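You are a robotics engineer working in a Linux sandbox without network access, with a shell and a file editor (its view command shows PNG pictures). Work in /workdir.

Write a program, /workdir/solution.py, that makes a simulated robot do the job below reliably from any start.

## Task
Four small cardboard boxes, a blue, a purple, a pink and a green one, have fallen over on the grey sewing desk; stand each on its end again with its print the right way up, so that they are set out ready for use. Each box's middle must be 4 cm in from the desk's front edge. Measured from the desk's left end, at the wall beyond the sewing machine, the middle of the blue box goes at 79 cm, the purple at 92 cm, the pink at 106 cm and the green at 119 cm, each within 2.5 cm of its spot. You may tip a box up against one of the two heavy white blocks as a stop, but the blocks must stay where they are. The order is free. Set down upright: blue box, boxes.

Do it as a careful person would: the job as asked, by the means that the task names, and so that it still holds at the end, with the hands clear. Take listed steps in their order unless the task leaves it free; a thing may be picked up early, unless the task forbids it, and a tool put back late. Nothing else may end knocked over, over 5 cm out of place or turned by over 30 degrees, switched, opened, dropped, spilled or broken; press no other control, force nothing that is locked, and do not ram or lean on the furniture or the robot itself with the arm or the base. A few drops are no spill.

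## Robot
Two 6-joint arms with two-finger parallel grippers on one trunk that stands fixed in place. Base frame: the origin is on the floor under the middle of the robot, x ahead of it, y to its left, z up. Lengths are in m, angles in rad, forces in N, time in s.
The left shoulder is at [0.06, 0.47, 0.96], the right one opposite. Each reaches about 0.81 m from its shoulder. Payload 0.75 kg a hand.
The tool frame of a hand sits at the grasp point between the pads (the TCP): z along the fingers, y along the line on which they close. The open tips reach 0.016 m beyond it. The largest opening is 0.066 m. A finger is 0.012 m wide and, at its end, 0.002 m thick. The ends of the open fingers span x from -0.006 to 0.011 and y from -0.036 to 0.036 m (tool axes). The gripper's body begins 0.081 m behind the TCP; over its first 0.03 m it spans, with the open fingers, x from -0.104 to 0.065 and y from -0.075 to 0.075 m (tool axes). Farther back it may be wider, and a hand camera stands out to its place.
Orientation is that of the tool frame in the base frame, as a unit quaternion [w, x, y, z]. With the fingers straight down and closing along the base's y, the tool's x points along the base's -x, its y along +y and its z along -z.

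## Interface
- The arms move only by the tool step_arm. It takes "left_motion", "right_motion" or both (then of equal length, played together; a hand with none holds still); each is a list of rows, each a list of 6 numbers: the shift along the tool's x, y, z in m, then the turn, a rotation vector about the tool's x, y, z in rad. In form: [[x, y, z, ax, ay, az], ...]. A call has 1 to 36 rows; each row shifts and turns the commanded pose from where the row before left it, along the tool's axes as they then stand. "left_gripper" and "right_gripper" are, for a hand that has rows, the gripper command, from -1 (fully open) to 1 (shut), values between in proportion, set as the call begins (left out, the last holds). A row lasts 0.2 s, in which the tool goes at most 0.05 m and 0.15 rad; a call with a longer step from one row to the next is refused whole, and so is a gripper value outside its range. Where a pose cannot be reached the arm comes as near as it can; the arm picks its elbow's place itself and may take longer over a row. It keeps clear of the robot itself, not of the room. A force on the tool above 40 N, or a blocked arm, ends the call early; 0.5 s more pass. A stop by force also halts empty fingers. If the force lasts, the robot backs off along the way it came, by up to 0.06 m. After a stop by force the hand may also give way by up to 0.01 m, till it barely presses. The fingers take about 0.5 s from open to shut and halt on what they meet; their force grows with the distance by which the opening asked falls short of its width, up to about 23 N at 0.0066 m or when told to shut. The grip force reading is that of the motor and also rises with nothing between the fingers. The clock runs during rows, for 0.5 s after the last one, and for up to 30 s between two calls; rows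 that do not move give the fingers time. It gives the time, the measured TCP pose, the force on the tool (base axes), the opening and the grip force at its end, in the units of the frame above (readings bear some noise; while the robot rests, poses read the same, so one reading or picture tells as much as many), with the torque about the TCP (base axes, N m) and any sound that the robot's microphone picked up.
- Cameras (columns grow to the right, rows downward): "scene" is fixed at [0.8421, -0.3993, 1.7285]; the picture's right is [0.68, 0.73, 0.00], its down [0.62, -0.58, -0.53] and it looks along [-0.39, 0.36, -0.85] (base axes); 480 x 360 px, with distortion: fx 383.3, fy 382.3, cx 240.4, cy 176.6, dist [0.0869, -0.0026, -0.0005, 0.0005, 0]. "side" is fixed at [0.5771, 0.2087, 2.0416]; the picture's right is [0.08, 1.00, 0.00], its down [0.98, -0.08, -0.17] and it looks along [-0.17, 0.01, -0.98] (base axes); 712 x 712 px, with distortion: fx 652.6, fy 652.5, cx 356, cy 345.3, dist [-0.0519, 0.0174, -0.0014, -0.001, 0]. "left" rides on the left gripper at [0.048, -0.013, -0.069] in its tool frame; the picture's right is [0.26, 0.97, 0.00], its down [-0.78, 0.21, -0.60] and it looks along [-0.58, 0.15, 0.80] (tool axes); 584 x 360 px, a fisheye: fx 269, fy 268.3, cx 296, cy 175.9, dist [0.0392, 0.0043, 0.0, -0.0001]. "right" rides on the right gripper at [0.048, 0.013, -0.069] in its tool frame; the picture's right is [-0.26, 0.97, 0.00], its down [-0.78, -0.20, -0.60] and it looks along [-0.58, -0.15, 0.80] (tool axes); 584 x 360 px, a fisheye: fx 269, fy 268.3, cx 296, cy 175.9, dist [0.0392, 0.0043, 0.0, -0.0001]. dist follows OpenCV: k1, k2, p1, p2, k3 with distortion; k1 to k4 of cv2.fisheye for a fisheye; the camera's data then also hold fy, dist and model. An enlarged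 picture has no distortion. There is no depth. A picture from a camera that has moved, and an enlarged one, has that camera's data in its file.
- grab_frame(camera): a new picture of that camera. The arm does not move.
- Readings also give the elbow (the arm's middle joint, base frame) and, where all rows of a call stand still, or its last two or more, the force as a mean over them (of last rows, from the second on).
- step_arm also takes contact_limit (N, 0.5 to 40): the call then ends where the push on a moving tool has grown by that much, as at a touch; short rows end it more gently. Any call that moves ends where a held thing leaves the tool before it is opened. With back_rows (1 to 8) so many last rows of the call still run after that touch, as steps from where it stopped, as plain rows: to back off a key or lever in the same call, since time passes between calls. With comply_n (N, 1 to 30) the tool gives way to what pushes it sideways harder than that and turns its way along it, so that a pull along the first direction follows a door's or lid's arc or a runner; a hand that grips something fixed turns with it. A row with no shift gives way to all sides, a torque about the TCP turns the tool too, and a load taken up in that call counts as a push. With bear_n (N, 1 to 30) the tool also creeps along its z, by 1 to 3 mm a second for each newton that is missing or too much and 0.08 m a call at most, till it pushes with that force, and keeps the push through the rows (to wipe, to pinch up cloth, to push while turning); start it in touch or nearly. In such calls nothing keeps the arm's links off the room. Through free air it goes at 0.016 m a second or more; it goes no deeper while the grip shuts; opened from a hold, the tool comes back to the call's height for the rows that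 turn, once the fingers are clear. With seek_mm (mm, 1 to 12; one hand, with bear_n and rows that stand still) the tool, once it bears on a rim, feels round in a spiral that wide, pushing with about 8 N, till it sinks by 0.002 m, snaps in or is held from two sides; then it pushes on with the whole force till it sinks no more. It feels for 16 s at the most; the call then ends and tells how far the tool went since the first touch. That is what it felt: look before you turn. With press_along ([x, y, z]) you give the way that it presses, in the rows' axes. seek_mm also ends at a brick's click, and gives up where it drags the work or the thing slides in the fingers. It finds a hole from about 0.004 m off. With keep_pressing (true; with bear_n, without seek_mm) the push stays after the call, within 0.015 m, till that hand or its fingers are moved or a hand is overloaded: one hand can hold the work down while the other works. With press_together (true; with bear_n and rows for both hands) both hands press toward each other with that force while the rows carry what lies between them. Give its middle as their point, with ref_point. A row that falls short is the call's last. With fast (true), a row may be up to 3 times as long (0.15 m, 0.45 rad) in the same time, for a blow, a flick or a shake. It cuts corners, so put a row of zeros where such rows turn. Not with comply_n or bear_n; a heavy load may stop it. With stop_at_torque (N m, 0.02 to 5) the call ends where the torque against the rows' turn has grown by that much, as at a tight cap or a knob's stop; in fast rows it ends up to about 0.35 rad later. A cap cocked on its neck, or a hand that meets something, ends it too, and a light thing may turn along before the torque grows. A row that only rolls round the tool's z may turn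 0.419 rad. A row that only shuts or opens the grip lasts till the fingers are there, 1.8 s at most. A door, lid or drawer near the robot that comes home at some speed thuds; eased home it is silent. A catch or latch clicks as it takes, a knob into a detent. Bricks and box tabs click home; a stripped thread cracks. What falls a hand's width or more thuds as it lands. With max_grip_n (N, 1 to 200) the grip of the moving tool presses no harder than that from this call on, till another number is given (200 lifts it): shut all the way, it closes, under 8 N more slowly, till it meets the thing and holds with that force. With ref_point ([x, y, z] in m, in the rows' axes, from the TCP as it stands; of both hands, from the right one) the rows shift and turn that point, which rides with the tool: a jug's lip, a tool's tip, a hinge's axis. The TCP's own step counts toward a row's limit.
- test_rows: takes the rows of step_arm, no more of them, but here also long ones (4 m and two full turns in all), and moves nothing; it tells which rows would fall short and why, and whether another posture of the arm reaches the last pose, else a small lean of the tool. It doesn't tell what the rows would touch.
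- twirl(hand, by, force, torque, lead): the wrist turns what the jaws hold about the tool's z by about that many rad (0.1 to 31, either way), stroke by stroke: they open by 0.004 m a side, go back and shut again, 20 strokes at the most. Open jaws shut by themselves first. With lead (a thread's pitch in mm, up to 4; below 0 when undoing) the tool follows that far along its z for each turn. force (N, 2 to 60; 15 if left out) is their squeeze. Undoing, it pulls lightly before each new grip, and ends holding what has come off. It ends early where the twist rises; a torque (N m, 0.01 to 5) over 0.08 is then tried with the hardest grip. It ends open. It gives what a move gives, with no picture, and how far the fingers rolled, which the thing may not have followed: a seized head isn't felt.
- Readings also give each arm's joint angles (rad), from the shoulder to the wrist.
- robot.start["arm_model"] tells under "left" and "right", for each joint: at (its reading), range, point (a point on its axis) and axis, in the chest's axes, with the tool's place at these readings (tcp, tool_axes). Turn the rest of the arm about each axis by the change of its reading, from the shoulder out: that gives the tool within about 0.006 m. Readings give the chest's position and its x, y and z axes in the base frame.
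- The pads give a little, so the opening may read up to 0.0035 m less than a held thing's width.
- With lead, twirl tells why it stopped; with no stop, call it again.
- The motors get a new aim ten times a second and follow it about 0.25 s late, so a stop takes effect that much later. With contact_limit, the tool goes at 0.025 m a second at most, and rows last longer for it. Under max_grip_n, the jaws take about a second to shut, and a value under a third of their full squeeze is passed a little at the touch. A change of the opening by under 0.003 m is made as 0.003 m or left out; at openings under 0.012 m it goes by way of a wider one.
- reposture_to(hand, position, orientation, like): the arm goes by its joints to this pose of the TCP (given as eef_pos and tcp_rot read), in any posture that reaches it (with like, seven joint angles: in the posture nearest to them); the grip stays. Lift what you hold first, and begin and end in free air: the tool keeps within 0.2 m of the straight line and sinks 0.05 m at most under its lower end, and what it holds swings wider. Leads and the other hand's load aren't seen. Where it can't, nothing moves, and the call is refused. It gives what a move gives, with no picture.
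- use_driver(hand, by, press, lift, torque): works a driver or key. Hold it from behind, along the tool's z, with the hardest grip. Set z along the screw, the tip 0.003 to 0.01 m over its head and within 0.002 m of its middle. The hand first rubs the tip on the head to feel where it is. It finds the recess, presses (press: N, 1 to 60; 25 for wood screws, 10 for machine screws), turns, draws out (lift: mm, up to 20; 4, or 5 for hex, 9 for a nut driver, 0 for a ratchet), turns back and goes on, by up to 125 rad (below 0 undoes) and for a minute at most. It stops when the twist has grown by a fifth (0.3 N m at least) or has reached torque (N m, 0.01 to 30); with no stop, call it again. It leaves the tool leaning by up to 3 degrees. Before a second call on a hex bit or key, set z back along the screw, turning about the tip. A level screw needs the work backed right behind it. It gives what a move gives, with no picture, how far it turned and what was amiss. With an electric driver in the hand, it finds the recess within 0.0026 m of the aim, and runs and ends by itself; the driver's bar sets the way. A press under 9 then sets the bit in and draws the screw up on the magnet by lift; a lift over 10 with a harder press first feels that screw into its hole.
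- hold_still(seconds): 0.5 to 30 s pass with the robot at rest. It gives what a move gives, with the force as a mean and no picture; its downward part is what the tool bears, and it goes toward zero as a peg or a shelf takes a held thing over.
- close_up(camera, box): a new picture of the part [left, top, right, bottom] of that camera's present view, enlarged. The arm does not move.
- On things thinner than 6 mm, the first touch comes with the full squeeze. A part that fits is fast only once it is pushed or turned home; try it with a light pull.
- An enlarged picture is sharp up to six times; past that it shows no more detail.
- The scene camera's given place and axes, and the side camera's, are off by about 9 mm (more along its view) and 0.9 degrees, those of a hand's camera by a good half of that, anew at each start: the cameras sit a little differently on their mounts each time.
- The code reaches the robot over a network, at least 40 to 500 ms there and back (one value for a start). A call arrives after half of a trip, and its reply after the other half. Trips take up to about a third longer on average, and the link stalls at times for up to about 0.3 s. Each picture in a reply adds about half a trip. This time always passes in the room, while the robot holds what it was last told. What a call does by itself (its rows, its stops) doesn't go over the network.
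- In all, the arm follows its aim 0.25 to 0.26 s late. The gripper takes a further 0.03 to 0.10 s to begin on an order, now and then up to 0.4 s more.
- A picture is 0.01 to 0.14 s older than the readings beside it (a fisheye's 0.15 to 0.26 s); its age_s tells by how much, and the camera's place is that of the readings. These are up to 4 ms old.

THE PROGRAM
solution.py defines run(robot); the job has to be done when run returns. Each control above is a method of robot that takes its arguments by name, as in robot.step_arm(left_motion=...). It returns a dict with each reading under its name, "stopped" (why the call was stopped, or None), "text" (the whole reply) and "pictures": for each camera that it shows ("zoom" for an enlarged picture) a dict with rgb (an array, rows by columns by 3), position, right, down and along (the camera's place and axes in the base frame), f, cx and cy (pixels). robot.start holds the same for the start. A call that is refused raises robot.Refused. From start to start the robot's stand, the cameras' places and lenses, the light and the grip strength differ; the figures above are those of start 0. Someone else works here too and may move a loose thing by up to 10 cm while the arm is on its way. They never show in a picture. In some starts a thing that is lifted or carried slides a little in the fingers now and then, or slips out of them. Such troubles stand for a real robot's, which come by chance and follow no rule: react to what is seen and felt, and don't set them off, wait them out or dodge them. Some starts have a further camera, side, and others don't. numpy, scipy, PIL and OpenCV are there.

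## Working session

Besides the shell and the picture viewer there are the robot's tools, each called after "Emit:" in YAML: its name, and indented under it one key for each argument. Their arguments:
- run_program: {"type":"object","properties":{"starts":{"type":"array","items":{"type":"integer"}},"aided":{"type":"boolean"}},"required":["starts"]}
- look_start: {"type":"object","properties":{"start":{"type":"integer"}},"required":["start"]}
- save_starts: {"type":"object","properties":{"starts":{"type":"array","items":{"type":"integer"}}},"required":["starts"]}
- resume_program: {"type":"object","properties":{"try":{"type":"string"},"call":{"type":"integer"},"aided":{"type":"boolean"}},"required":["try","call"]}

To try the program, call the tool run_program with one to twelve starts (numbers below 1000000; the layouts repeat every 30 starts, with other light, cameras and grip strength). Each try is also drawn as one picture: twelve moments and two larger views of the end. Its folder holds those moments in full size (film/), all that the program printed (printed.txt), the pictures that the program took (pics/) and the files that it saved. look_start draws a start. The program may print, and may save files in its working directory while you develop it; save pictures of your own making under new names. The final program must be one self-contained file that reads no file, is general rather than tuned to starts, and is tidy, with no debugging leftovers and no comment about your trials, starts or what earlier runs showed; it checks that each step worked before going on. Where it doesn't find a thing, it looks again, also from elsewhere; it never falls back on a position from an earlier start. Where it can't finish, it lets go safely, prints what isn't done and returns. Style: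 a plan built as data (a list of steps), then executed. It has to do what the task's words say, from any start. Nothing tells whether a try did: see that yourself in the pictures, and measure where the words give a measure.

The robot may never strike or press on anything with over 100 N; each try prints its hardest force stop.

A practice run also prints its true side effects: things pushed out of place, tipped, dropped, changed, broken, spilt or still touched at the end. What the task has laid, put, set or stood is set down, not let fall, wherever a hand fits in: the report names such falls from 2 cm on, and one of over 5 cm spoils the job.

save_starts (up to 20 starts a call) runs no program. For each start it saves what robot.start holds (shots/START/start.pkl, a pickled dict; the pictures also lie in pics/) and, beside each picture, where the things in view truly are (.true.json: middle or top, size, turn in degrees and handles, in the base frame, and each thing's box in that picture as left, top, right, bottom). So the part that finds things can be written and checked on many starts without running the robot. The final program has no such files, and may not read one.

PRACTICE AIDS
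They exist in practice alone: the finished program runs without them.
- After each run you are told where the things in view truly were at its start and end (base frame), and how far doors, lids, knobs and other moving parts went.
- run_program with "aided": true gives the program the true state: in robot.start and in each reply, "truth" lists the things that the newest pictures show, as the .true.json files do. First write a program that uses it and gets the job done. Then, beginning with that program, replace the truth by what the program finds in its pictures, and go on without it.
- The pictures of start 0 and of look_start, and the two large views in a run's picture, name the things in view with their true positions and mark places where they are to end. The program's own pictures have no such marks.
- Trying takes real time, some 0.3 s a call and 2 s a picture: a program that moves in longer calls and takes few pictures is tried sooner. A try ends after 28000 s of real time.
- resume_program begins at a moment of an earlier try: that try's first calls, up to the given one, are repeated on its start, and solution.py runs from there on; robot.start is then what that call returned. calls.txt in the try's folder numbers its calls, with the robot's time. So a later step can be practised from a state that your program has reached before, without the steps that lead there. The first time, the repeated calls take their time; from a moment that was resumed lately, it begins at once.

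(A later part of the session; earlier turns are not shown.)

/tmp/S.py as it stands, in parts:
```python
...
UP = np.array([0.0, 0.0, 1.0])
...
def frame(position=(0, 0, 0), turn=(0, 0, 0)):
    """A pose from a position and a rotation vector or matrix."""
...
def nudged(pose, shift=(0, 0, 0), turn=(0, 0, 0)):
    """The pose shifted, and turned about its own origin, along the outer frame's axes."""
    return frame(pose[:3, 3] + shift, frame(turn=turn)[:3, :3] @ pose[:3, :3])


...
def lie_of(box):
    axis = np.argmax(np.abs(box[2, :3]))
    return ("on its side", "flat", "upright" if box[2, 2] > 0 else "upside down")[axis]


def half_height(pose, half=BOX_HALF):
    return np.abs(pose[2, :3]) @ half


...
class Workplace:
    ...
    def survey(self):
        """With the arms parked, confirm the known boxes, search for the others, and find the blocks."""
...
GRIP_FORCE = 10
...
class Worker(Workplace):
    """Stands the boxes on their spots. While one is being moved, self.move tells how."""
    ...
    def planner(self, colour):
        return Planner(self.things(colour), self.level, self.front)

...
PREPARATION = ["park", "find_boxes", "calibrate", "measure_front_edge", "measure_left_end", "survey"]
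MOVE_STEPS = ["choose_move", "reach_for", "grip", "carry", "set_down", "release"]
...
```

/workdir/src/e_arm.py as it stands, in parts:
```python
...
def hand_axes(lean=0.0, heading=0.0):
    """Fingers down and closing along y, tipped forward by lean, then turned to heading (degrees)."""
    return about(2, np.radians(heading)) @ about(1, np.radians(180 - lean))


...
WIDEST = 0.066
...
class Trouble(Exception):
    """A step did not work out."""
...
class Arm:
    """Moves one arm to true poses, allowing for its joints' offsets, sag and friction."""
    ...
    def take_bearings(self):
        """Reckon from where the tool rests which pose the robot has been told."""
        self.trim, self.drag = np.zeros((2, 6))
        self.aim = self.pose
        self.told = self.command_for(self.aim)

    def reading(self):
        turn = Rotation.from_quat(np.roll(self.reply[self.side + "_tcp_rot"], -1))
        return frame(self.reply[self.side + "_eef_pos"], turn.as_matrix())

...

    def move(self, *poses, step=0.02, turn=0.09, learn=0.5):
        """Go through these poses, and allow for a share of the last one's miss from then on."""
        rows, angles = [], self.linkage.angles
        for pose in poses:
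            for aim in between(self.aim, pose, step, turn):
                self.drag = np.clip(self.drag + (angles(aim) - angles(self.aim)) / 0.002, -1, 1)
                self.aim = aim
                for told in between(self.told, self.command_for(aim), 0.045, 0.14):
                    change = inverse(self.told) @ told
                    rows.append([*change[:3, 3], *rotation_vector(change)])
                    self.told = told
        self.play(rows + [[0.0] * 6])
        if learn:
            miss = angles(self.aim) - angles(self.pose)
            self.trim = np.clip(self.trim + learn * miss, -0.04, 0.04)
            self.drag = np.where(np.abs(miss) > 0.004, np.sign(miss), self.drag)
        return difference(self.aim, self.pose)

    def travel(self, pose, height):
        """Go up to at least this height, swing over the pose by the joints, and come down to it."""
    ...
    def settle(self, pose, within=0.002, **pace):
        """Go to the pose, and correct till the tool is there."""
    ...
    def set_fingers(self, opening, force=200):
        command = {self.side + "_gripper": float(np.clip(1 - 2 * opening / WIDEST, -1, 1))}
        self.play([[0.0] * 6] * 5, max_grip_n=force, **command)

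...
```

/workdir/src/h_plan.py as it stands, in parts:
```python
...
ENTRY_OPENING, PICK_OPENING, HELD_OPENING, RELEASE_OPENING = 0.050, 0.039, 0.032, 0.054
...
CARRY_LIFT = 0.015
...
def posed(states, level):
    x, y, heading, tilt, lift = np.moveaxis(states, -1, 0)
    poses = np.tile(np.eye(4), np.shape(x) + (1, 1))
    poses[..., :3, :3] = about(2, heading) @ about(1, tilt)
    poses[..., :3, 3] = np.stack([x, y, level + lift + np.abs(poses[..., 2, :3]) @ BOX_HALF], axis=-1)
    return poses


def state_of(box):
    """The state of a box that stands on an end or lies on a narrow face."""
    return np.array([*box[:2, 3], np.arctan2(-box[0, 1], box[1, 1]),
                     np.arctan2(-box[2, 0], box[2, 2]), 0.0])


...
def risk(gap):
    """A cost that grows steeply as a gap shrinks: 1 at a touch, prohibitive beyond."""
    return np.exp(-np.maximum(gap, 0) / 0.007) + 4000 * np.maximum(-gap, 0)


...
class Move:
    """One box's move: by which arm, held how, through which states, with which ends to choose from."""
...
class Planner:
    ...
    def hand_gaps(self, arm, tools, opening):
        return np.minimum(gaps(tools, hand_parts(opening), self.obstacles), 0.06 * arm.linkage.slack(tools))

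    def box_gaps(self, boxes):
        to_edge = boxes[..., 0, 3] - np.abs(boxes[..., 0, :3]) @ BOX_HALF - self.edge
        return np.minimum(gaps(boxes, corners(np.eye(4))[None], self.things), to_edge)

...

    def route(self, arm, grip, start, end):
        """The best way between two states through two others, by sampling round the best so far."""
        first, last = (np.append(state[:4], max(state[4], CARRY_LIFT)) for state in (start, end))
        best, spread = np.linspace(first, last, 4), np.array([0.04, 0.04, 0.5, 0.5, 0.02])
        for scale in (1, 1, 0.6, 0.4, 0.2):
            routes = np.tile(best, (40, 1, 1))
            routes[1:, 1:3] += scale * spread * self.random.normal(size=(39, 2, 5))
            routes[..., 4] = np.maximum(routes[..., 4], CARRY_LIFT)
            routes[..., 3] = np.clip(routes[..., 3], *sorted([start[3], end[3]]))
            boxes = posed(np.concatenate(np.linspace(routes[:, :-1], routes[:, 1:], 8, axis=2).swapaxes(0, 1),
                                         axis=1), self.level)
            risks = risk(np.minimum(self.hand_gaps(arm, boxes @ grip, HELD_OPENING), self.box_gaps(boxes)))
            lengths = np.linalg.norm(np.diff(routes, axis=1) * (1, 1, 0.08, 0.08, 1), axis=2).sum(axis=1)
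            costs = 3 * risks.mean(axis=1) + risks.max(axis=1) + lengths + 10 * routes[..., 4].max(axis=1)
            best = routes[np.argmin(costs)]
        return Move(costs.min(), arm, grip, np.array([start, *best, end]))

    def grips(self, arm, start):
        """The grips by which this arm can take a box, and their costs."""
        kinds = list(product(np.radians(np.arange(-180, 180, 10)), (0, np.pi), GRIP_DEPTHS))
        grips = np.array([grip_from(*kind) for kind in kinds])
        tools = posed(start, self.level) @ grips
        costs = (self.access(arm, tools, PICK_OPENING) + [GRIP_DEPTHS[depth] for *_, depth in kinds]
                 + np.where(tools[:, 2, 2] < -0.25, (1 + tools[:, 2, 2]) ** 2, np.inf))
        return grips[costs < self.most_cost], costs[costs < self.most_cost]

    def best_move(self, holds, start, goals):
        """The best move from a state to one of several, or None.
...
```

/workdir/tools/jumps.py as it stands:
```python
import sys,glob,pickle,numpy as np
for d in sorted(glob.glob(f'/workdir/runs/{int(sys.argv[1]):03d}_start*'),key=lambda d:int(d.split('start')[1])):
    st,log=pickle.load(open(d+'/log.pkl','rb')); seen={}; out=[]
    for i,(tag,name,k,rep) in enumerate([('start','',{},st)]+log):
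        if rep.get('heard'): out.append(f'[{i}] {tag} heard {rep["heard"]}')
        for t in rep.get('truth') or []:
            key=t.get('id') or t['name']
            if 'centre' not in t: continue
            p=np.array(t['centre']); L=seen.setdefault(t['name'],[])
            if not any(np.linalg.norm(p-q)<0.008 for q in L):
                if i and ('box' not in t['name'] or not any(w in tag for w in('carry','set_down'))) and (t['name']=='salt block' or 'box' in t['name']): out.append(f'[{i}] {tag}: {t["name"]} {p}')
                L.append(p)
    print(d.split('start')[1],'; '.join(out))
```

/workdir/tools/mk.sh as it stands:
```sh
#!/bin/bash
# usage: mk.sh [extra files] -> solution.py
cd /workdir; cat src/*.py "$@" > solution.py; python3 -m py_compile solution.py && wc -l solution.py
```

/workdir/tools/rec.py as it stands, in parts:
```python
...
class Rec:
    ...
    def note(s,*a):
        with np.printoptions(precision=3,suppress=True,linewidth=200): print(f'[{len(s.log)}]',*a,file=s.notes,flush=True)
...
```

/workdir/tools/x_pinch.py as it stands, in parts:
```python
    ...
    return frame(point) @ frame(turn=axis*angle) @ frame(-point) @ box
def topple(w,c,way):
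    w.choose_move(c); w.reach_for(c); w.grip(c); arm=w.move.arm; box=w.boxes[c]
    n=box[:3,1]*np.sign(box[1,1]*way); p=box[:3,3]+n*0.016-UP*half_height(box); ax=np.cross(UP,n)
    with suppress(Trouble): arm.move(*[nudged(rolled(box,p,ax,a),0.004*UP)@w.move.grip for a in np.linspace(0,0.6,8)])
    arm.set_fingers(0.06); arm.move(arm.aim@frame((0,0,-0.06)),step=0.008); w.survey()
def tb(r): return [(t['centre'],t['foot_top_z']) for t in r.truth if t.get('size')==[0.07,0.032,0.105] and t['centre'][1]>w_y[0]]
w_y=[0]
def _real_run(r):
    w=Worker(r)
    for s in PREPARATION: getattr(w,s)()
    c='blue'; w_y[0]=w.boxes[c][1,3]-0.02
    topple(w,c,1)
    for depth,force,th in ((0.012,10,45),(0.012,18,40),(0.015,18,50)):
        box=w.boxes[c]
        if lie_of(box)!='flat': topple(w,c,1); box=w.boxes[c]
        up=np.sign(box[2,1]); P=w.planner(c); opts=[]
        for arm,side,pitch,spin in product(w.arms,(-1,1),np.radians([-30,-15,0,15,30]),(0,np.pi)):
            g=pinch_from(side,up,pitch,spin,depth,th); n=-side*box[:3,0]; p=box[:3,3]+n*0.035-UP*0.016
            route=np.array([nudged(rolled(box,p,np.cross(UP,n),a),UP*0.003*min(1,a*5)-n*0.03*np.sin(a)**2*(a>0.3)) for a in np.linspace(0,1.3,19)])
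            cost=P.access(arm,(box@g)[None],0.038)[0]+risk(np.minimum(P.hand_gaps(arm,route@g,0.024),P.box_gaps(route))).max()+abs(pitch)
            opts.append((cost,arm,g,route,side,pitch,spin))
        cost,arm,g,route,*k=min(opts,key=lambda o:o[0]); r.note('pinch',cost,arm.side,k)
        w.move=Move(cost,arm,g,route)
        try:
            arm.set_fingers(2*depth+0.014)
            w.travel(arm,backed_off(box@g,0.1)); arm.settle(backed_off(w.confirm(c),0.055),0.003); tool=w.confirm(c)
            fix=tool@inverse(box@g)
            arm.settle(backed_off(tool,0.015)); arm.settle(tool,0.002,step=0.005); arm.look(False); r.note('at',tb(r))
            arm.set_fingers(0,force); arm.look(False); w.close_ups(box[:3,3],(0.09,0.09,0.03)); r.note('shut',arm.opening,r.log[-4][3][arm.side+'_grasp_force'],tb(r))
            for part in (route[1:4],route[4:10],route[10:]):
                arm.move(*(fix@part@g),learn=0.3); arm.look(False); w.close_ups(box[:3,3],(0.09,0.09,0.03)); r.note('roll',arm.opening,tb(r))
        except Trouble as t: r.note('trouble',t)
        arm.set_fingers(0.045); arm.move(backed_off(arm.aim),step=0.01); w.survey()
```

View /workdir/view/m.png

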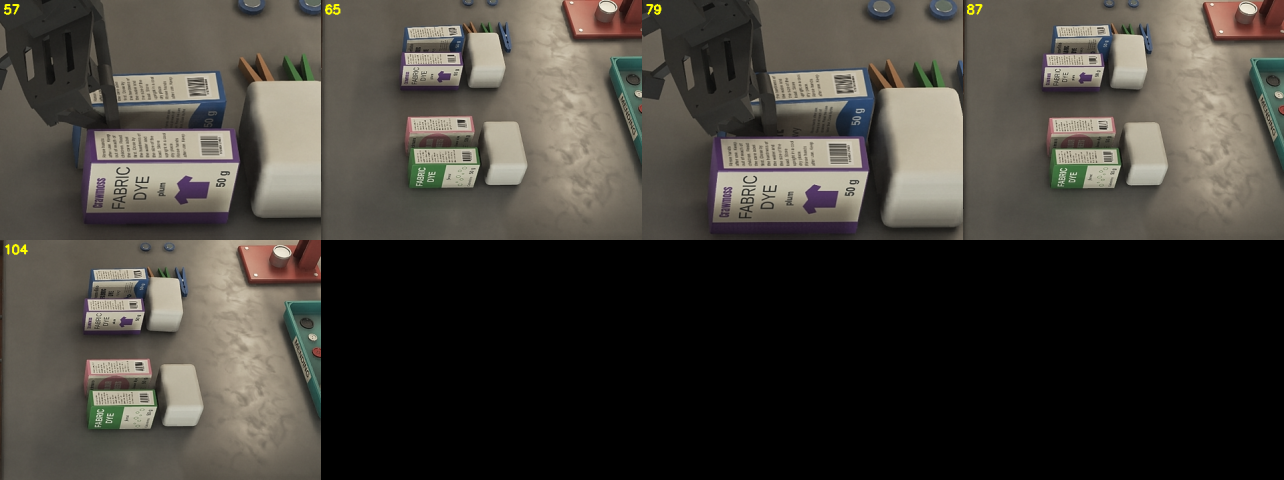

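```bash
cd /workdir && python3 - <<'E'
s=open('src/h_plan.py').read()
old=s[s.index("    def route("):s.index("    def grips(")]
new='''    def route(self, arm, grip, start, end):
        """The best way between two states through two others, by sampling round the best so far."""
        def clearances(states):
            boxes = posed(states, self.level)
            return np.stack([self.hand_gaps(arm, boxes @ grip, HELD_OPENING), self.box_gaps(boxes)], -1)

        touching = np.minimum(clearances(start), 0)
        first, last = (np.append(state[:4], max(state[4], CARRY_LIFT)) for state in (start, end))
        best, spread = np.linspace(first, last, 4), np.array([0.04, 0.04, 0.5, 0.5, 0.02])
        for scale in (1, 1, 0.6, 0.4, 0.2):
            routes = np.tile(best, (40, 1, 1))
            routes[1:, 1:3] += scale * spread * self.random.normal(size=(39, 2, 5))
            routes[..., 4] = np.maximum(routes[..., 4], CARRY_LIFT)
            routes[..., 3] = np.clip(routes[..., 3], *sorted([start[3], end[3]]))
            states = np.linspace(routes[:, :-1], routes[:, 1:], 8, axis=2).reshape(40, -1, 5)
            risks = risk((clearances(states) - touching).min(axis=-1))
            lengths = np.linalg.norm(np.diff(routes, axis=1) * (1, 1, 0.08, 0.08, 1), axis=2).sum(axis=1)
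            costs = 3 * risks.mean(axis=1) + risks.max(axis=1) + lengths + 10 * routes[..., 4].max(axis=1)
            best = routes[np.argmin(costs)]
        return Move(costs.min(), arm, grip, np.array([start, *best, end]))

'''
s=s.replace(old,new); open('src/h_plan.py','w').write(s)
E
cat > tools/helpers.py <<'E'

# ---- dev helpers: rearrange the boxes
def put(w,c,x,y,heading,tilt):
    P=w.planner(c); start=state_of(w.boxes[c])
    w.move=P.best_move({a:P.grips(a,start) for a in w.arms},start,(np.array([(x,y,np.radians(heading),np.radians(tilt),0)]),np.zeros(1)))
    if not w.move: print('cannot put',c); return False
    for s in MOVE_STEPS[1:]: getattr(w,s)(c)
    return True
def knock(w,c,way):
    """push a box over onto a wide face, toward way*y"""
    box=w.boxes[c]; n=box[:3,1]*np.sign(box[1,1]*way); arm=w.arms[0 if box[1,3]>0 else 1]
    top=box[:3,3]+UP*(half_height(box)+0.004); axes=hand_axes(10,0)
    arm.set_fingers(0.004); w.travel(arm,frame(top-n*0.032+0.05*UP,axes)); arm.settle(frame(top-n*0.032,axes),step=0.008)
    arm.move(frame(top+n*0.035-0.004*UP,axes),step=0.005,learn=0); arm.move(nudged(arm.aim,0.08*UP)); arm.set_fingers(0.066)
def prepare(r):
    w=Worker(r)
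    for s in PREPARATION: getattr(w,s)()
    return w
E
python3 - <<'E'
s=open('/workdir/tools/x_pinch.py').read()
a=s.index("def topple"); b=s.index("def tb(")
s=s[:a]+s[b:]
a=s.index("    w=Worker(r)"); b=s.index("        up=np.sign")
s=s[:a]+'''    w=prepare(r); c='blue'; w_y[0]=w.boxes[c][1,3]-0.02
    put(w,c,w.front+0.12,w.boxes[c][1,3]+0.04,0,-90); w.survey()
    for depth,force,th in ((0.012,10,45),(0.012,18,40),(0.015,18,50)):
        if lie_of(w.boxes[c])!='flat': knock(w,c,1); w.survey()
        box=w.boxes[c]
        if lie_of(box)!='flat': return
'''+s[b:]
s=s.replace("t['centre'][1]>w_y[0]","t['centre'][1]>w_y[0]")
open('/workdir/tools/x_pinch.py','w').write(s)
E
tools/mk.sh tools/rec.py tools/trace.py tools/helpers.py tools/x_pinch.py
```

```text
1600 solution.py
```

Emit:
run_program:
  starts: [20]
  aided: true

```text
start 20: the program ran to its end; ended at 188 s after 104 calls; force stops 0; side effects: none; picture: runs/015_start20/film.png
truly, at the start (base frame, m): fabric dye box middle [0.487, 0.126, 0.755], turned 92.0 degrees; desk front top [0.42, 0.18, 0.72], turned -90.0 degrees; fabric dye box middle [0.489, -0.13, 0.755], turned 88.0 degrees; fabric dye box middle [0.49, 0.07, 0.755], turned 159.0 degrees; colour sheets box middle [0.49, -0.07, 0.755], turned -167.0 degrees; salt block middle [0.59, -0.1, 0.75], turned -90.0 degrees
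truly, at the end (base frame, m): fabric dye box middle [0.417, 0.225, 0.755], turned -140.0 degrees; desk front top [0.42, 0.18, 0.72], turned -90.0 degrees; fabric dye box middle [0.489, -0.13, 0.755], turned 88.0 degrees; fabric dye box middle [0.49, 0.07, 0.755], turned -90.0 degrees; colour sheets box middle [0.49, -0.07, 0.755], turned -167.0 degrees
truly, parts that move: clothes peg jaw turns from 0 (shut) to 18 (open) degrees: -0 at the start, -0 to -0 on the way, -0 at the end; right sewing drawer slides from 0 (shut) to 360 (open) mm: 0 at the start, 0 to 0 on the way, 0 at the end; clothes peg jaw turns from 0 (shut) to 18 (open) degrees: -0 at the start, -0 to -0 on the way, -0 at the end; clothes peg jaw turns from 0 (shut) to 18 (open) degrees: -0 at the start, -0 to -0 on the way, -0 at the end; contact plate of the iron dock slides from 0 (shut) to 4 (open) mm: -0 at the start, -0 to -0 on the way, -0 at the end; stitch dial turns from 0 (shut) to 180 (open) degrees: 0 at the start, 0 to 0 on the way, 0 at the end; clutch dial turns from 0 (shut) to 90 (open) degrees: 0 at the start, 0 to 0 on the way, 0 at the end; sewing machine switch turns from 0 (shut) to 50 (open) degrees: -0 at the start, -0 to -0 on the way, -0 at the end
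```

```bash
cd /workdir && python3 - <<'E'
s=open('/workdir/tools/helpers.py').read()
s=s.replace("arm.move(frame(top+n*0.035-0.004*UP,axes),step=0.005,learn=0);","arm.move(frame(top-n*0.017,axes),frame(top+n*0.0+0.012*UP,axes),frame(top+n*0.03+0.012*UP,axes),step=0.004,learn=0);")
s=s.replace("half_height(box)+0.004","half_height(box)+0.002")
open('/workdir/tools/helpers.py','w').write(s)
E
tools/mk.sh tools/rec.py tools/trace.py tools/helpers.py tools/x_pinch.py
```

```text
1600 solution.py
```

Emit:
run_program:
  starts: [20]
  aided: true

```text
start 20: the program ran to its end; ended at 265 s after 150 calls; force stops 0; side effects: none; picture: runs/016_start20/film.png
truly, at the start (base frame, m): fabric dye box middle [0.487, 0.126, 0.755], turned 92.0 degrees; desk front top [0.42, 0.18, 0.72], turned -90.0 degrees; fabric dye box middle [0.489, -0.13, 0.755], turned 88.0 degrees; fabric dye box middle [0.49, 0.07, 0.755], turned 159.0 degrees; colour sheets box middle [0.49, -0.07, 0.755], turned -167.0 degrees; salt block middle [0.59, -0.1, 0.75], turned -90.0 degrees
truly, at the end (base frame, m): fabric dye box middle [0.416, 0.175, 0.736], turned 87.0 degrees; desk front top [0.42, 0.18, 0.72], turned -90.0 degrees; fabric dye box middle [0.489, -0.13, 0.755], turned 88.0 degrees; fabric dye box middle [0.49, 0.07, 0.755], turned 90.0 degrees; colour sheets box middle [0.49, -0.07, 0.755], turned -167.0 degrees
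truly, parts that move: clothes peg jaw turns from 0 (shut) to 18 (open) degrees: -0 at the start, -0 to -0 on the way, -0 at the end; right sewing drawer slides from 0 (shut) to 360 (open) mm: 0 at the start, 0 to 0 on the way, 0 at the end; clothes peg jaw turns from 0 (shut) to 18 (open) degrees: -0 at the start, -0 to -0 on the way, -0 at the end; clothes peg jaw turns from 0 (shut) to 18 (open) degrees: -0 at the start, -0 to -0 on the way, -0 at the end; contact plate of the iron dock slides from 0 (shut) to 4 (open) mm: -0 at the start, -0 to -0 on the way, -0 at the end; stitch dial turns from 0 (shut) to 180 (open) degrees: 0 at the start, 0 to 0 on the way, 0 at the end; clutch dial turns from 0 (shut) to 90 (open) degrees: 0 at the start, 0 to 0 on the way, 0 at the end; sewing machine switch turns from 0 (shut) to 50 (open) degrees: -0 at the start, -0 to -0 on the way, -0 at the end
```

```bash
cd /workdir && d=$(ls -d runs/*_start20 | tail -1); echo $d; grep -E "pinch|\] at |shut|roll|trouble|TROUBLE|blue flat|blue on|Error" $d/notes.txt | cut -c1-170 | tail -30
```

```text
runs/016_start20
      blue on its side [0.489 0.129] 2 err [ 2.   3.1 -1.8] yaw 92.0 tilt 90
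      blue on its side [0.489 0.129] 2 err [ 2.   3.  -1.8] yaw 92.0 tilt 90
      blue on its side [0.415 0.169] 1 err [ 1.9  2.6 -1.8] yaw 90.0 tilt 90
      blue flat [0.415 0.222] -90 err [ 1.7  2.3 -1.8] yaw 90.0 tilt 90 cpu 7.4
[100] pinch 0.3133794688569524 left [-1, np.float64(0.0), 0]
[108] at [([0.413, 0.22, 0.736], [0.72, 0.752])]
[112] shut 0.0196 8.0 [([0.413, 0.217, 0.736], [0.72, 0.752])]
[113] TROUBLE in move the left arm did not finish its move: stopped in row 4 (left hand): the held thing left the tool; the commanded pose is now the measured one
[113] trouble the left arm did not finish its move: stopped in row 4 (left hand): the held thing left the tool; the commanded pose is now the measured one
      blue flat [0.414 0.213] -90 err [ 2.2  2.6 -1.8] yaw 90.0 tilt 90 cpu 1.4
[118] pinch 0.27193465577581166 left [-1, np.float64(0.0), 0]
[126] at [([0.412, 0.21, 0.736], [0.72, 0.752])]
[127] trouble the left arm did not finish its move: stopped in row 5 (left hand): the held thing left the tool; the commanded pose is now the measured one
      blue flat [0.418 0.2  ] -91 err [ 2.1  3.1 -1.8] yaw 89.0 tilt 90 cpu 1.3
[132] pinch 0.48359544855104797 left [-1, np.float64(0.0), 0]
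[140] at [([0.416, 0.197, 0.736], [0.72, 0.752])]
[141] trouble the left arm did not finish its move: stopped in row 4 (left hand): the held thing left the tool; the commanded pose is now the measured one
      blue flat [0.419 0.178] -93 err [ 2.6  2.6 -1.8] yaw 87.0 tilt 90 cpu 7.7
[150] final purple on its side  pink on its side  green on its side  blue flat  | [([0.416, 0.175, 0.736], 90), ([0.489, -0.13, 0.755], 90), ([0.49, 0.07, 0.755], 90), ([
```

```bash
cd /workdir
python3 - <<'E'
s=open('src/e_arm.py').read()
old=s[s.index("            hitch = "):s.index("    def move(")]
new='''            if self.reply["stopped"]:
                self.take_bearings()
                self.told = self.reading()
                raise Trouble(f"the {self.side} arm was {self.reply['stopped'].split(';')[0]}")
            if "out of reach" in self.reply["text"]:
                self.take_bearings()
                raise Trouble(f"the {self.side} arm came to the end of its reach")

'''
s=s.replace(old,new); open('src/e_arm.py','w').write(s)
E
cat > tools/x_slip.py <<'E'

# ---- dev: loosen the grip once per box somewhere in the carry
_carry=Worker.carry; _play=Arm.play; _S={'armed':None,'done':set(),'rng':None}
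def carry(w,c):
    if _S['rng'] is None: _S['rng']=np.random.default_rng(int(abs(w.left_end)*1e7))
    if c not in _S['done']: _S['done'].add(c); _S['armed']=int(_S['rng'].integers(4,30))
    try: return _carry(w,c)
    finally: _S['armed']=None
def play(a,rows,**o):
    n=_S['armed']
    if n is None or o: return _play(a,rows,**o)
    if n>=len(rows)-1: _S['armed']=max(n-len(rows),1); return _play(a,rows)
    _S['armed']=None; _play(a,rows[:n]); rng=_S['rng']; wide=rng.choice([0.0355,0.0355,0.042]); g=a.side+'_gripper'
    k=min(int(rng.integers(1,4)),len(rows)-n-1)
    _play(a,rows[n:n+k] or [[0.]*6],**{g:1-2*wide/WIDEST}); a.robot.note('INDUCED at row',n,wide)
    _play(a,rows[n+k:],**{g:1.0},max_grip_n=GRIP_FORCE)
Worker.carry=carry; Arm.play=play
E
tools/mk.sh tools/rec.py tools/trace.py tools/x_slip.py
```

```text
1564 solution.py
```

Emit:
run_program:
  starts: [3,11,12,16]
  aided: true

```text
start 3: the program ran to its end; ended at 514 s after 368 calls; force stops 0; side effects: none; picture: runs/017_start3/film.png
truly, at the start (base frame, m): fabric dye box middle [0.537, 0.176, 0.755], turned -88.0 degrees; desk front top [0.47, 0.23, 0.72], turned -90.0 degrees; fabric dye box middle [0.539, -0.08, 0.755], turned 88.0 degrees; fabric dye box middle [0.54, 0.12, 0.755], turned 159.0 degrees; colour sheets box middle [0.54, -0.02, 0.755], turned -167.0 degrees
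truly, at the end (base frame, m): fabric dye box middle [0.379, 0.248, 0.772], turned 90.0 degrees; desk front top [0.47, 0.23, 0.72], turned -90.0 degrees; fabric dye box middle [0.382, -0.153, 0.772], turned -90.0 degrees; fabric dye box middle [0.38, 0.118, 0.772], turned -89.0 degrees; colour sheets box middle [0.382, -0.024, 0.772], turned -90.0 degrees
truly, parts that move: clothes peg jaw turns from 0 (shut) to 18 (open) degrees: -0 at the start, -0 to -0 on the way, -0 at the end; right sewing drawer slides from 0 (shut) to 360 (open) mm: 0 at the start, 0 to 0 on the way, 0 at the end; clothes peg jaw turns from 0 (shut) to 18 (open) degrees: -0 at the start, -0 to -0 on the way, -0 at the end; clothes peg jaw turns from 0 (shut) to 18 (open) degrees: -0 at the start, -0 to -0 on the way, -0 at the end; contact plate of the iron dock slides from 0 (shut) to 4 (open) mm: -0 at the start, -0 to -0 on the way, -0 at the end; stitch dial turns from 0 (shut) to 180 (open) degrees: 0 at the start, 0 to 0 on the way, 0 at the end; clutch dial turns from 0 (shut) to 90 (open) degrees: 0 at the start, 0 to 0 on the way, 0 at the end; sewing machine handwheel turns from 0 (shut) to 360 (open) degrees: -0 at the start, -0 to -0 on the way, -0 at the end
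the left arm was stopped in row 9 (left hand): the held thing left the tool; looking again
the purple box is not in the fingers; looking again
the green box is not in the fingers; looking again
the pink box is not in the fingers; looking again
all four boxes stand on their spots

start 11: the program ran to its end; ended at 519 s after 352 calls; force stops 0; side effects: none; picture: runs/017_start11/film.png
truly, at the start (base frame, m): fabric dye box middle [0.487, 0.126, 0.755], turned -88.0 degrees; desk front top [0.42, 0.18, 0.72], turned -90.0 degrees; fabric dye box middle [0.489, -0.13, 0.755], turned 88.0 degrees; fabric dye box middle [0.49, 0.07, 0.755], turned 159.0 degrees; colour sheets box middle [0.49, -0.07, 0.755], turned -167.0 degrees; salt block middle [0.59, 0.1, 0.75], turned -90.0 degrees; clothes peg middle [0.585, 0.179, 0.725], turned -74.0 degrees; clothes peg jaw middle [0.594, 0.18, 0.725], turned to -0.0 degrees (shut 0.0, open 18.0)
truly, at the end (base frame, m): fabric dye box middle [0.329, 0.206, 0.772], turned 90.0 degrees; desk front top [0.42, 0.18, 0.72], turned -90.0 degrees; fabric dye box middle [0.329, -0.193, 0.772], turned -90.0 degrees; fabric dye box middle [0.328, 0.079, 0.772], turned 30.0 degrees; colour sheets box middle [0.327, -0.065, 0.772], turned 96.0 degrees
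truly, parts that move: clothes peg jaw turns from 0 (shut) to 18 (open) degrees: -0 at the start, -0 to -0 on the way, -0 at the end; clothes peg jaw turns from 0 (shut) to 18 (open) degrees: -0 at the start, -0 to -0 on the way, -0 at the end; right sewing drawer slides from 0 (shut) to 360 (open) mm: 0 at the start, 0 to 0 on the way, 0 at the end; clothes peg jaw turns from 0 (shut) to 18 (open) degrees: -0 at the start, -0 to -0 on the way, -0 at the end; clothes peg jaw turns from 0 (shut) to 18 (open) degrees: -0 at the start, -0 to -0 on the way, -0 at the end; contact plate of the iron dock slides from 0 (shut) to 4 (open) mm: -0 at the start, -0 to -0 on the way, -0 at the end; stitch dial turns from 0 (shut) to 180 (open) degrees: 0 at the start, 0 to 0 on the way, 0 at the end; clutch dial turns from 0 (shut) to 90 (open) degrees: 0 at the start, 0 to 0 on the way, 0 at the end
the left arm was stopped in row 5 (left hand): the held thing left the tool; looking again
the purple box is not in the fingers; looking again
the green box is not in the fingers; looking again
all four boxes stand on their spots

start 12: the program ran to its end; ended at 526 s after 332 calls; force stops 0; side effects: none; picture: runs/017_start12/film.png
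truly, at the start (base frame, m): fabric dye box middle [0.487, 0.176, 0.755], turned 92.0 degrees; desk front top [0.42, 0.23, 0.72], turned -90.0 degrees; fabric dye box middle [0.489, -0.08, 0.755], turned 88.0 degrees; fabric dye box middle [0.49, 0.12, 0.755], turned 159.0 degrees; colour sheets box middle [0.49, -0.02, 0.755], turned -167.0 degrees; salt block middle [0.59, -0.05, 0.75], turned -90.0 degrees; salt block middle [0.59, 0.15, 0.75], turned -90.0 degrees
truly, at the end (base frame, m): fabric dye box middle [0.334, 0.244, 0.772], turned 90.0 degrees; desk front top [0.42, 0.23, 0.72], turned -90.0 degrees; fabric dye box middle [0.33, -0.155, 0.772], turned -89.0 degrees; fabric dye box middle [0.331, 0.114, 0.772], turned -89.0 degrees; colour sheets box middle [0.329, -0.026, 0.772], turned 60.0 degrees
truly, parts that move: clothes peg jaw turns from 0 (shut) to 18 (open) degrees: -0 at the start, -0 to -0 on the way, -0 at the end; right sewing drawer slides from 0 (shut) to 360 (open) mm: 0 at the start, 0 to 0 on the way, 0 at the end; clothes peg jaw turns from 0 (shut) to 18 (open) degrees: -0 at the start, -0 to -0 on the way, -0 at the end; clothes peg jaw turns from 0 (shut) to 18 (open) degrees: -0 at the start, -0 to -0 on the way, -0 at the end; contact plate of the iron dock slides from 0 (shut) to 4 (open) mm: -0 at the start, -0 to -0 on the way, -0 at the end; stitch dial turns from 0 (shut) to 180 (open) degrees: 0 at the start, 0 to 0 on the way, 0 at the end; clutch dial turns from 0 (shut) to 90 (open) degrees: 0 at the start, 0 to 0 on the way, 0 at the end; sewing machine handwheel turns from 0 (shut) to 360 (open) degrees: -0 at the start, -0 to -0 on the way, -0 at the end
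the blue box is not in the fingers; looking again
the purple box is not in the fingers; looking again
the green box is not in the fingers; looking again
the pink box is not in the fingers; looking again
all four boxes stand on their spots

start 16: the program ran to its end; ended at 509 s after 333 calls; force stops 0; side effects: none; picture: runs/017_start16/film.png
truly, at the start (base frame, m): fabric dye box middle [0.487, 0.176, 0.755], turned -88.0 degrees; desk front top [0.42, 0.23, 0.72], turned -90.0 degrees; fabric dye box middle [0.489, -0.08, 0.755], turned 1.0 degrees; fabric dye box middle [0.49, 0.12, 0.755], turned 159.0 degrees; colour sheets box middle [0.49, -0.02, 0.755], turned -167.0 degrees; salt block middle [0.59, 0.15, 0.75], turned -90.0 degrees; clothes peg middle [0.585, 0.229, 0.725], turned -74.0 degrees; clothes peg jaw middle [0.594, 0.23, 0.725], turned to -0.0 degrees (shut 0.0, open 18.0); fabric-wrapped button blank middle [0.59, 0.33, 0.723], turned -90.0 degrees; clothes peg middle [0.615, 0.229, 0.725], turned -82.0 degrees; clothes peg jaw middle [0.624, 0.228, 0.725], turned to -0.0 degrees (shut 0.0, open 18.0); stitch dial middle [0.678, 0.505, 0.945], turned to 0.0 degrees (shut 0.0, open 180.0)
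truly, at the end (base frame, m): fabric dye box middle [0.329, 0.262, 0.772], turned 89.0 degrees; desk front top [0.42, 0.23, 0.72], turned -90.0 degrees; fabric dye box middle [0.331, -0.137, 0.772], turned -90.0 degrees; fabric dye box middle [0.331, 0.13, 0.772], turned 30.0 degrees; colour sheets box middle [0.329, -0.008, 0.772], turned 90.0 degrees
truly, parts that move: clothes peg jaw turns from 0 (shut) to 18 (open) degrees: -0 at the start, -0 to -0 on the way, -0 at the end; clothes peg jaw turns from 0 (shut) to 18 (open) degrees: -0 at the start, -0 to -0 on the way, -0 at the end; stitch dial turns from 0 (shut) to 180 (open) degrees: 0 at the start, 0 to 0 on the way, 0 at the end; right sewing drawer slides from 0 (shut) to 360 (open) mm: 0 at the start, 0 to 0 on the way, 0 at the end; clothes peg jaw turns from 0 (shut) to 18 (open) degrees: -0 at the start, -0 to -0 on the way, -0 at the end; contact plate of the iron dock slides from 0 (shut) to 4 (open) mm: -0 at the start, -0 to -0 on the way, -0 at the end; clutch dial turns from 0 (shut) to 90 (open) degrees: 0 at the start, 0 to 0 on the way, 0 at the end; sewing machine handwheel turns from 0 (shut) to 360 (open) degrees: -0 at the start, -0 to -0 on the way, -0 at the end
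the blue box is not in the fingers; looking again
the purple box is not in the fingers; looking again
the green box is not in the fingers; looking again
the pink box is not in the fingers; looking again
all four boxes stand on their spots
```

```bash
cd /workdir; python3 tools/brief.py 17 | cut -c1-200 | grep -v "TROUBLE in grip\|register"; python3 tools/jumps.py 17 | grep -o "heard [a-z]*" | sort | uniq -c; for s in 3 11; do grep -E "INDUCED|search|best_move" runs/017_start$s/notes.txt | tail -n +5 | cut -c1-120; done
```

```text
3 map [-6. -1. -1.] lv -1 edge -5 end -3 [-3 -1 -4  5] 0.013 off 2 2 4 4  |  2.81l30->-60/13 0.80l40->-50/23 1.50l60->-30/23 1.46l60->-30/23 2.05r40->-50/13 1.25r-50->40/23 2.41r60->-30/13 None 1.55r1
      [65] TROUBLE in move the left arm was stopped in row 9 (left hand): the held thing left the tool
      [65] TROUBLE in carry the left arm was stopped in row 9 (left hand): the held thing left the tool
      [136] TROUBLE in carry the purple box is not in the fingers
      [202] fit_held green 0.73 moved [ 0.2  0.  -0.7] -0.0 open 0.0312 F 8.4 err [-6.1  0.1 -2.1] yaw -76.0 tilt 90 mine 90 hand [-1.7 -0.8 -0.4] low -2
      [206] fit_held green 0.73 moved [ 0.3  0.  -0.1] 0.2 open 0.0312 F 8.3 err [-5.5 -0.  -2.3] yaw 160.0 tilt 90 mine 90 hand [-1.7 -1.  -0.9] low 15
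      [209] TROUBLE in carry the green box is not in the fingers
      [281] TROUBLE in carry the pink box is not in the fingers
11 map [ 1. -2. -4.] lv -3 edge 1 end 6 [ 3  7  9 12] 0.017 off 6 9 6 7  |  2.81l30->-60/13 1.34l40->-50/23 1.71l60->-30/23 None 0.97l0->0/23 4.72l50->-40/13 1.98r40->-50/13 1.80r40->-50/13 1.74r70->-
      [69] TROUBLE in move the left arm was stopped in row 5 (left hand): the held thing left the tool
      [69] TROUBLE in carry the left arm was stopped in row 5 (left hand): the held thing left the tool
      [145] TROUBLE in carry the purple box is not in the fingers
      [182] fit_held purple 0.73 moved [-0.7  0.   0.3] 0.3 open 0.0311 F 8.1 err [ 1.5 -1.8 -2.9] yaw 116.0 tilt 90 mine 90 hand [-1.   0.2  0.3] low 16
      [255] TROUBLE in carry the green box is not in the fingers
      [326] fit_held pink 0.72 moved [-41.6   0.   31.5] -23.2 open 0.0326 F 9.4 err [ 4.1 -2.7 -2.8] yaw -45.0 tilt 0 mine 1 hand [4.2 4.3 2.5] low 1
      [330] fit_held pink 0.72 moved [0.2 0.  0.2] 1.1 open 0.0326 F 9.8 err [ 4.3 -3.8 -2. ] yaw -44.0 tilt 0 mine 1 hand [3.4 4.4 2.4] low 16
      [334] fit_held pink 0.72 moved [ 0.8  0.  -0.6] 0.3 open 0.0326 F 9.1 err [ 3.1 -1.5 -2.3] yaw 24.0 tilt 1 mine 1 hand [-1.2  1.3  1.9] low 16
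      [338] fit_held pink 0.68 moved [0.1 0.  0.2] 0.3 open 0.0326 F 9.3 err [ 3.7 -1.5 -1.8] yaw 28.0 tilt 1 mine 1 hand [-1.6  1.8  1.2] low 15
      [342] fit_held pink 0.69 moved [-0.2  0.   0.7] -1.4 open 0.0324 F 9.2 err [ 5.3  1.1 -5.4] yaw 97.0 tilt 2 mine 1 hand [ 1.9  0.3 -0.2] low 13
      [346] fit_held pink 0.69 moved [-0.3  0.   0.4] -0.2 open 0.0324 F 9.3 err [ 5.1  1.6 -6. ] yaw 97.0 tilt 1 mine 0 hand [ 2.5  0.3 -0.3] low 10
12 map [-3. -2. -4.] lv -4 edge -2 end -7 [-5 -5 -5  3] 0.013 off 7 6 6 5  |  2.81l30->-60/13 0.92l30->-60/23 1.53l60->-30/23 4.08r20->-70/13 2.09r40->-50/13 0.89r40->-50/23 2.08r60->-30/13 2.94l-50->
      [70] TROUBLE in carry the blue box is not in the fingers
      [104] fit_held blue 0.69 moved [2.7 0.  0.7] 0.6 open 0.0314 F 7.9 err [-1.1 -1.6 -5.6] yaw 82.0 tilt 20 mine 20 hand [2.1 1.8 1.1] low 15
      [108] fit_held blue 0.73 moved [-3.3  0.   0.2] -0.0 open 0.0314 F 7.8 err [-1.8 -2.  -5.7] yaw 90.0 tilt 1 mine 1 hand [ 2.1 -0.3 -0. ] low 16
      [112] fit_held blue 0.58 moved [3.2 0.  0.3] -0.0 open 0.0314 F 8.3 err [-1.  -2.  -5.9] yaw 90.0 tilt 0 mine 0 hand [2.2 2.8 0.1] low 10
      [143] TROUBLE in carry the purple box is not in the fingers
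      [170] fit_held purple 0.90 moved [-4.1  0.   1. ] -0.1 open 0.0314 F 8.1 err [-2.7 -1.1 -4.6] yaw 68.0 tilt 90 mine 90 hand [-1.7 -0.2  0.5] low 0
      [216] TROUBLE in carry the green box is not in the fingers
      [284] TROUBLE in carry the pink box is not in the fingers
16 map [-8. -1.  1.] lv 1 edge -7 end 10 [ 8 14 11 12] 0.014 off 12 10 12 13  |  2.83l30->-60/13 0.89l30->-60/23 1.00l60->-30/23 4.88l20->-70/13 2.03r40->-50/13 1.92r30->-60/13 2.34r70->-20/23 0.65r-0
      [65] TROUBLE in carry the blue box is not in the fingers
      [138] TROUBLE in carry the purple box is not in the fingers
      [199] fit_held green 0.73 moved [-1.6  0.  -1.9] 0.1 open 0.0313 F 9.0 err [-6.2 -0.  -0.1] yaw -125.0 tilt 90 mine 90 hand [-2.4 -0.7 -0.9] low -1
      [203] fit_held green 0.71 moved [ 0.2  0.  -0.6] 0.0 open 0.0313 F 8.5 err [-5.9 -0.9 -1.2] yaw -77.0 tilt 90 mine 90 hand [-1.8 -1.  -0.9] low 11
      [210] TROUBLE in carry the green box is not in the fingers
      [286] TROUBLE in carry the pink box is not in the fingers
[8] search green at [ 0.53469688 -0.06942424  0.755     ] 0.88 on its side [ 0.534 -0.068] -1 cpu 0.6
[46] best_move 2.81 left lean 30->-60/13 to [0.375      0.247      1.57079633 0.         0.        ] lift 0.015 cpu 2.9
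[73] search blue at [0.64720754 0.22635642 0.73490921] 0.48 flat [0.646 0.231] -92 cpu 2.1
[75] search blue at [0.48504809 0.18772251 0.75390921] 0.96 on its side [0.487 0.189] 10 cpu 2.0
[75] best_move 0.80 left lean 40->-50/23 to [0.375      0.247      1.57079633 0.         0.        ] lift 0.015 cpu 0.3
[115] best_move 1.50 left lean 60->-30/23 to [ 0.375       0.117      -1.57079633  0.          0.        ] lift 0.015 cp
[135] INDUCED at row 3 0.0355
[145] search purple at [0.50132549 0.09502926 0.75390921] 0.98 on its side [0.5   0.096] 15 cpu 1.6
[145] best_move 1.46 left lean 60->-30/23 to [ 0.375       0.117      -1.57079633  0.          0.        ] lift 0.015 cp
[188] best_move 2.05 right lean 40->-50/13 to [ 0.375      -0.153      -1.57079633  0.          0.        ] lift 0.015 c
[208] INDUCED at row 7 0.042
[217] search green at [ 0.49675856 -0.0908947   0.75390921] 0.97 on its side [ 0.497 -0.092] -16 cpu 1.6
[217] best_move 1.25 right lean -50->40/23 to [ 0.375      -0.153      -1.57079633  0.          0.        ] lift 0.015 c
[257] best_move 2.41 right lean 60->-30/13 to [ 0.375      -0.023      -1.57079633  0.          0.        ] lift 0.015 c
[280] INDUCED at row 12 0.0355
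[290] search pink at [ 0.39490842 -0.01895102  0.75390921] 0.98 on its side [ 0.395 -0.022] -39 cpu 1.7
[290] best_move None cpu 0.3
[290] best_move 1.55 right lean 10->10/23 to [ 0.445      -0.02158332  0.         -1.57079633  0.        ] lift 0.015 cp
[329] best_move 2.08 right lean 60->-30/13 to [ 0.375      -0.023      -1.57079633  0.          0.        ] lift 0.016 c
[8] search green at [ 0.48918046 -0.12697302  0.755     ] 0.88 on its side [ 0.488 -0.125] -0 cpu 0.5
[47] best_move 2.81 left lean 30->-60/13 to [0.3305     0.206      1.57079633 0.         0.        ] lift 0.015 cpu 2.9
[68] INDUCED at row 3 0.0355
[77] search blue at [0.45823483 0.14128616 0.75149825] 0.96 on its side [0.459 0.141] 14 cpu 2.0
[77] best_move 1.34 left lean 40->-50/23 to [0.3305     0.206      1.57079633 0.         0.        ] lift 0.015 cpu 0.3
[117] best_move 1.71 left lean 60->-30/23 to [ 0.3305      0.076      -1.57079633  0.          0.        ] lift 0.015 cp
[144] INDUCED at row 1 0.0355
[153] search purple at [0.39540702 0.10523395 0.75149825] 1.00 on its side [0.391 0.103] -69 cpu 1.7
[153] best_move None cpu 0.0
[153] best_move 0.97 left lean 0->0/23 to [ 4.00500000e-01  1.02777841e-01  4.44089210e-16 -1.57079633e+00
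[192] best_move 4.72 left lean 50->-40/13 to [0.3305     0.076      0.52359878 0.         0.        ] lift 0.016 cpu 1.3
[233] best_move 1.98 right lean 40->-50/13 to [ 0.3305     -0.194      -1.57079633  0.          0.        ] lift 0.015 c
[254] INDUCED at row 5 0.042
[263] search green at [ 0.46704967 -0.14051812  0.75149825] 0.98 on its side [ 0.468 -0.141] -13 cpu 1.5
[263] best_move 1.80 right lean 40->-50/13 to [ 0.3305     -0.194      -1.57079633  0.          0.        ] lift 0.015 c
[303] best_move 1.74 right lean 70->-20/23 to [ 0.3305     -0.064      -1.57079633  0.          0.        ] lift 0.015 c
[322] INDUCED at row 25 0.0355
[326] best_move 0.49 right lean 3->3/6 to [ 0.3305     -0.064       1.57079633  0.          0.        ] lift 0.015 cpu 0
```

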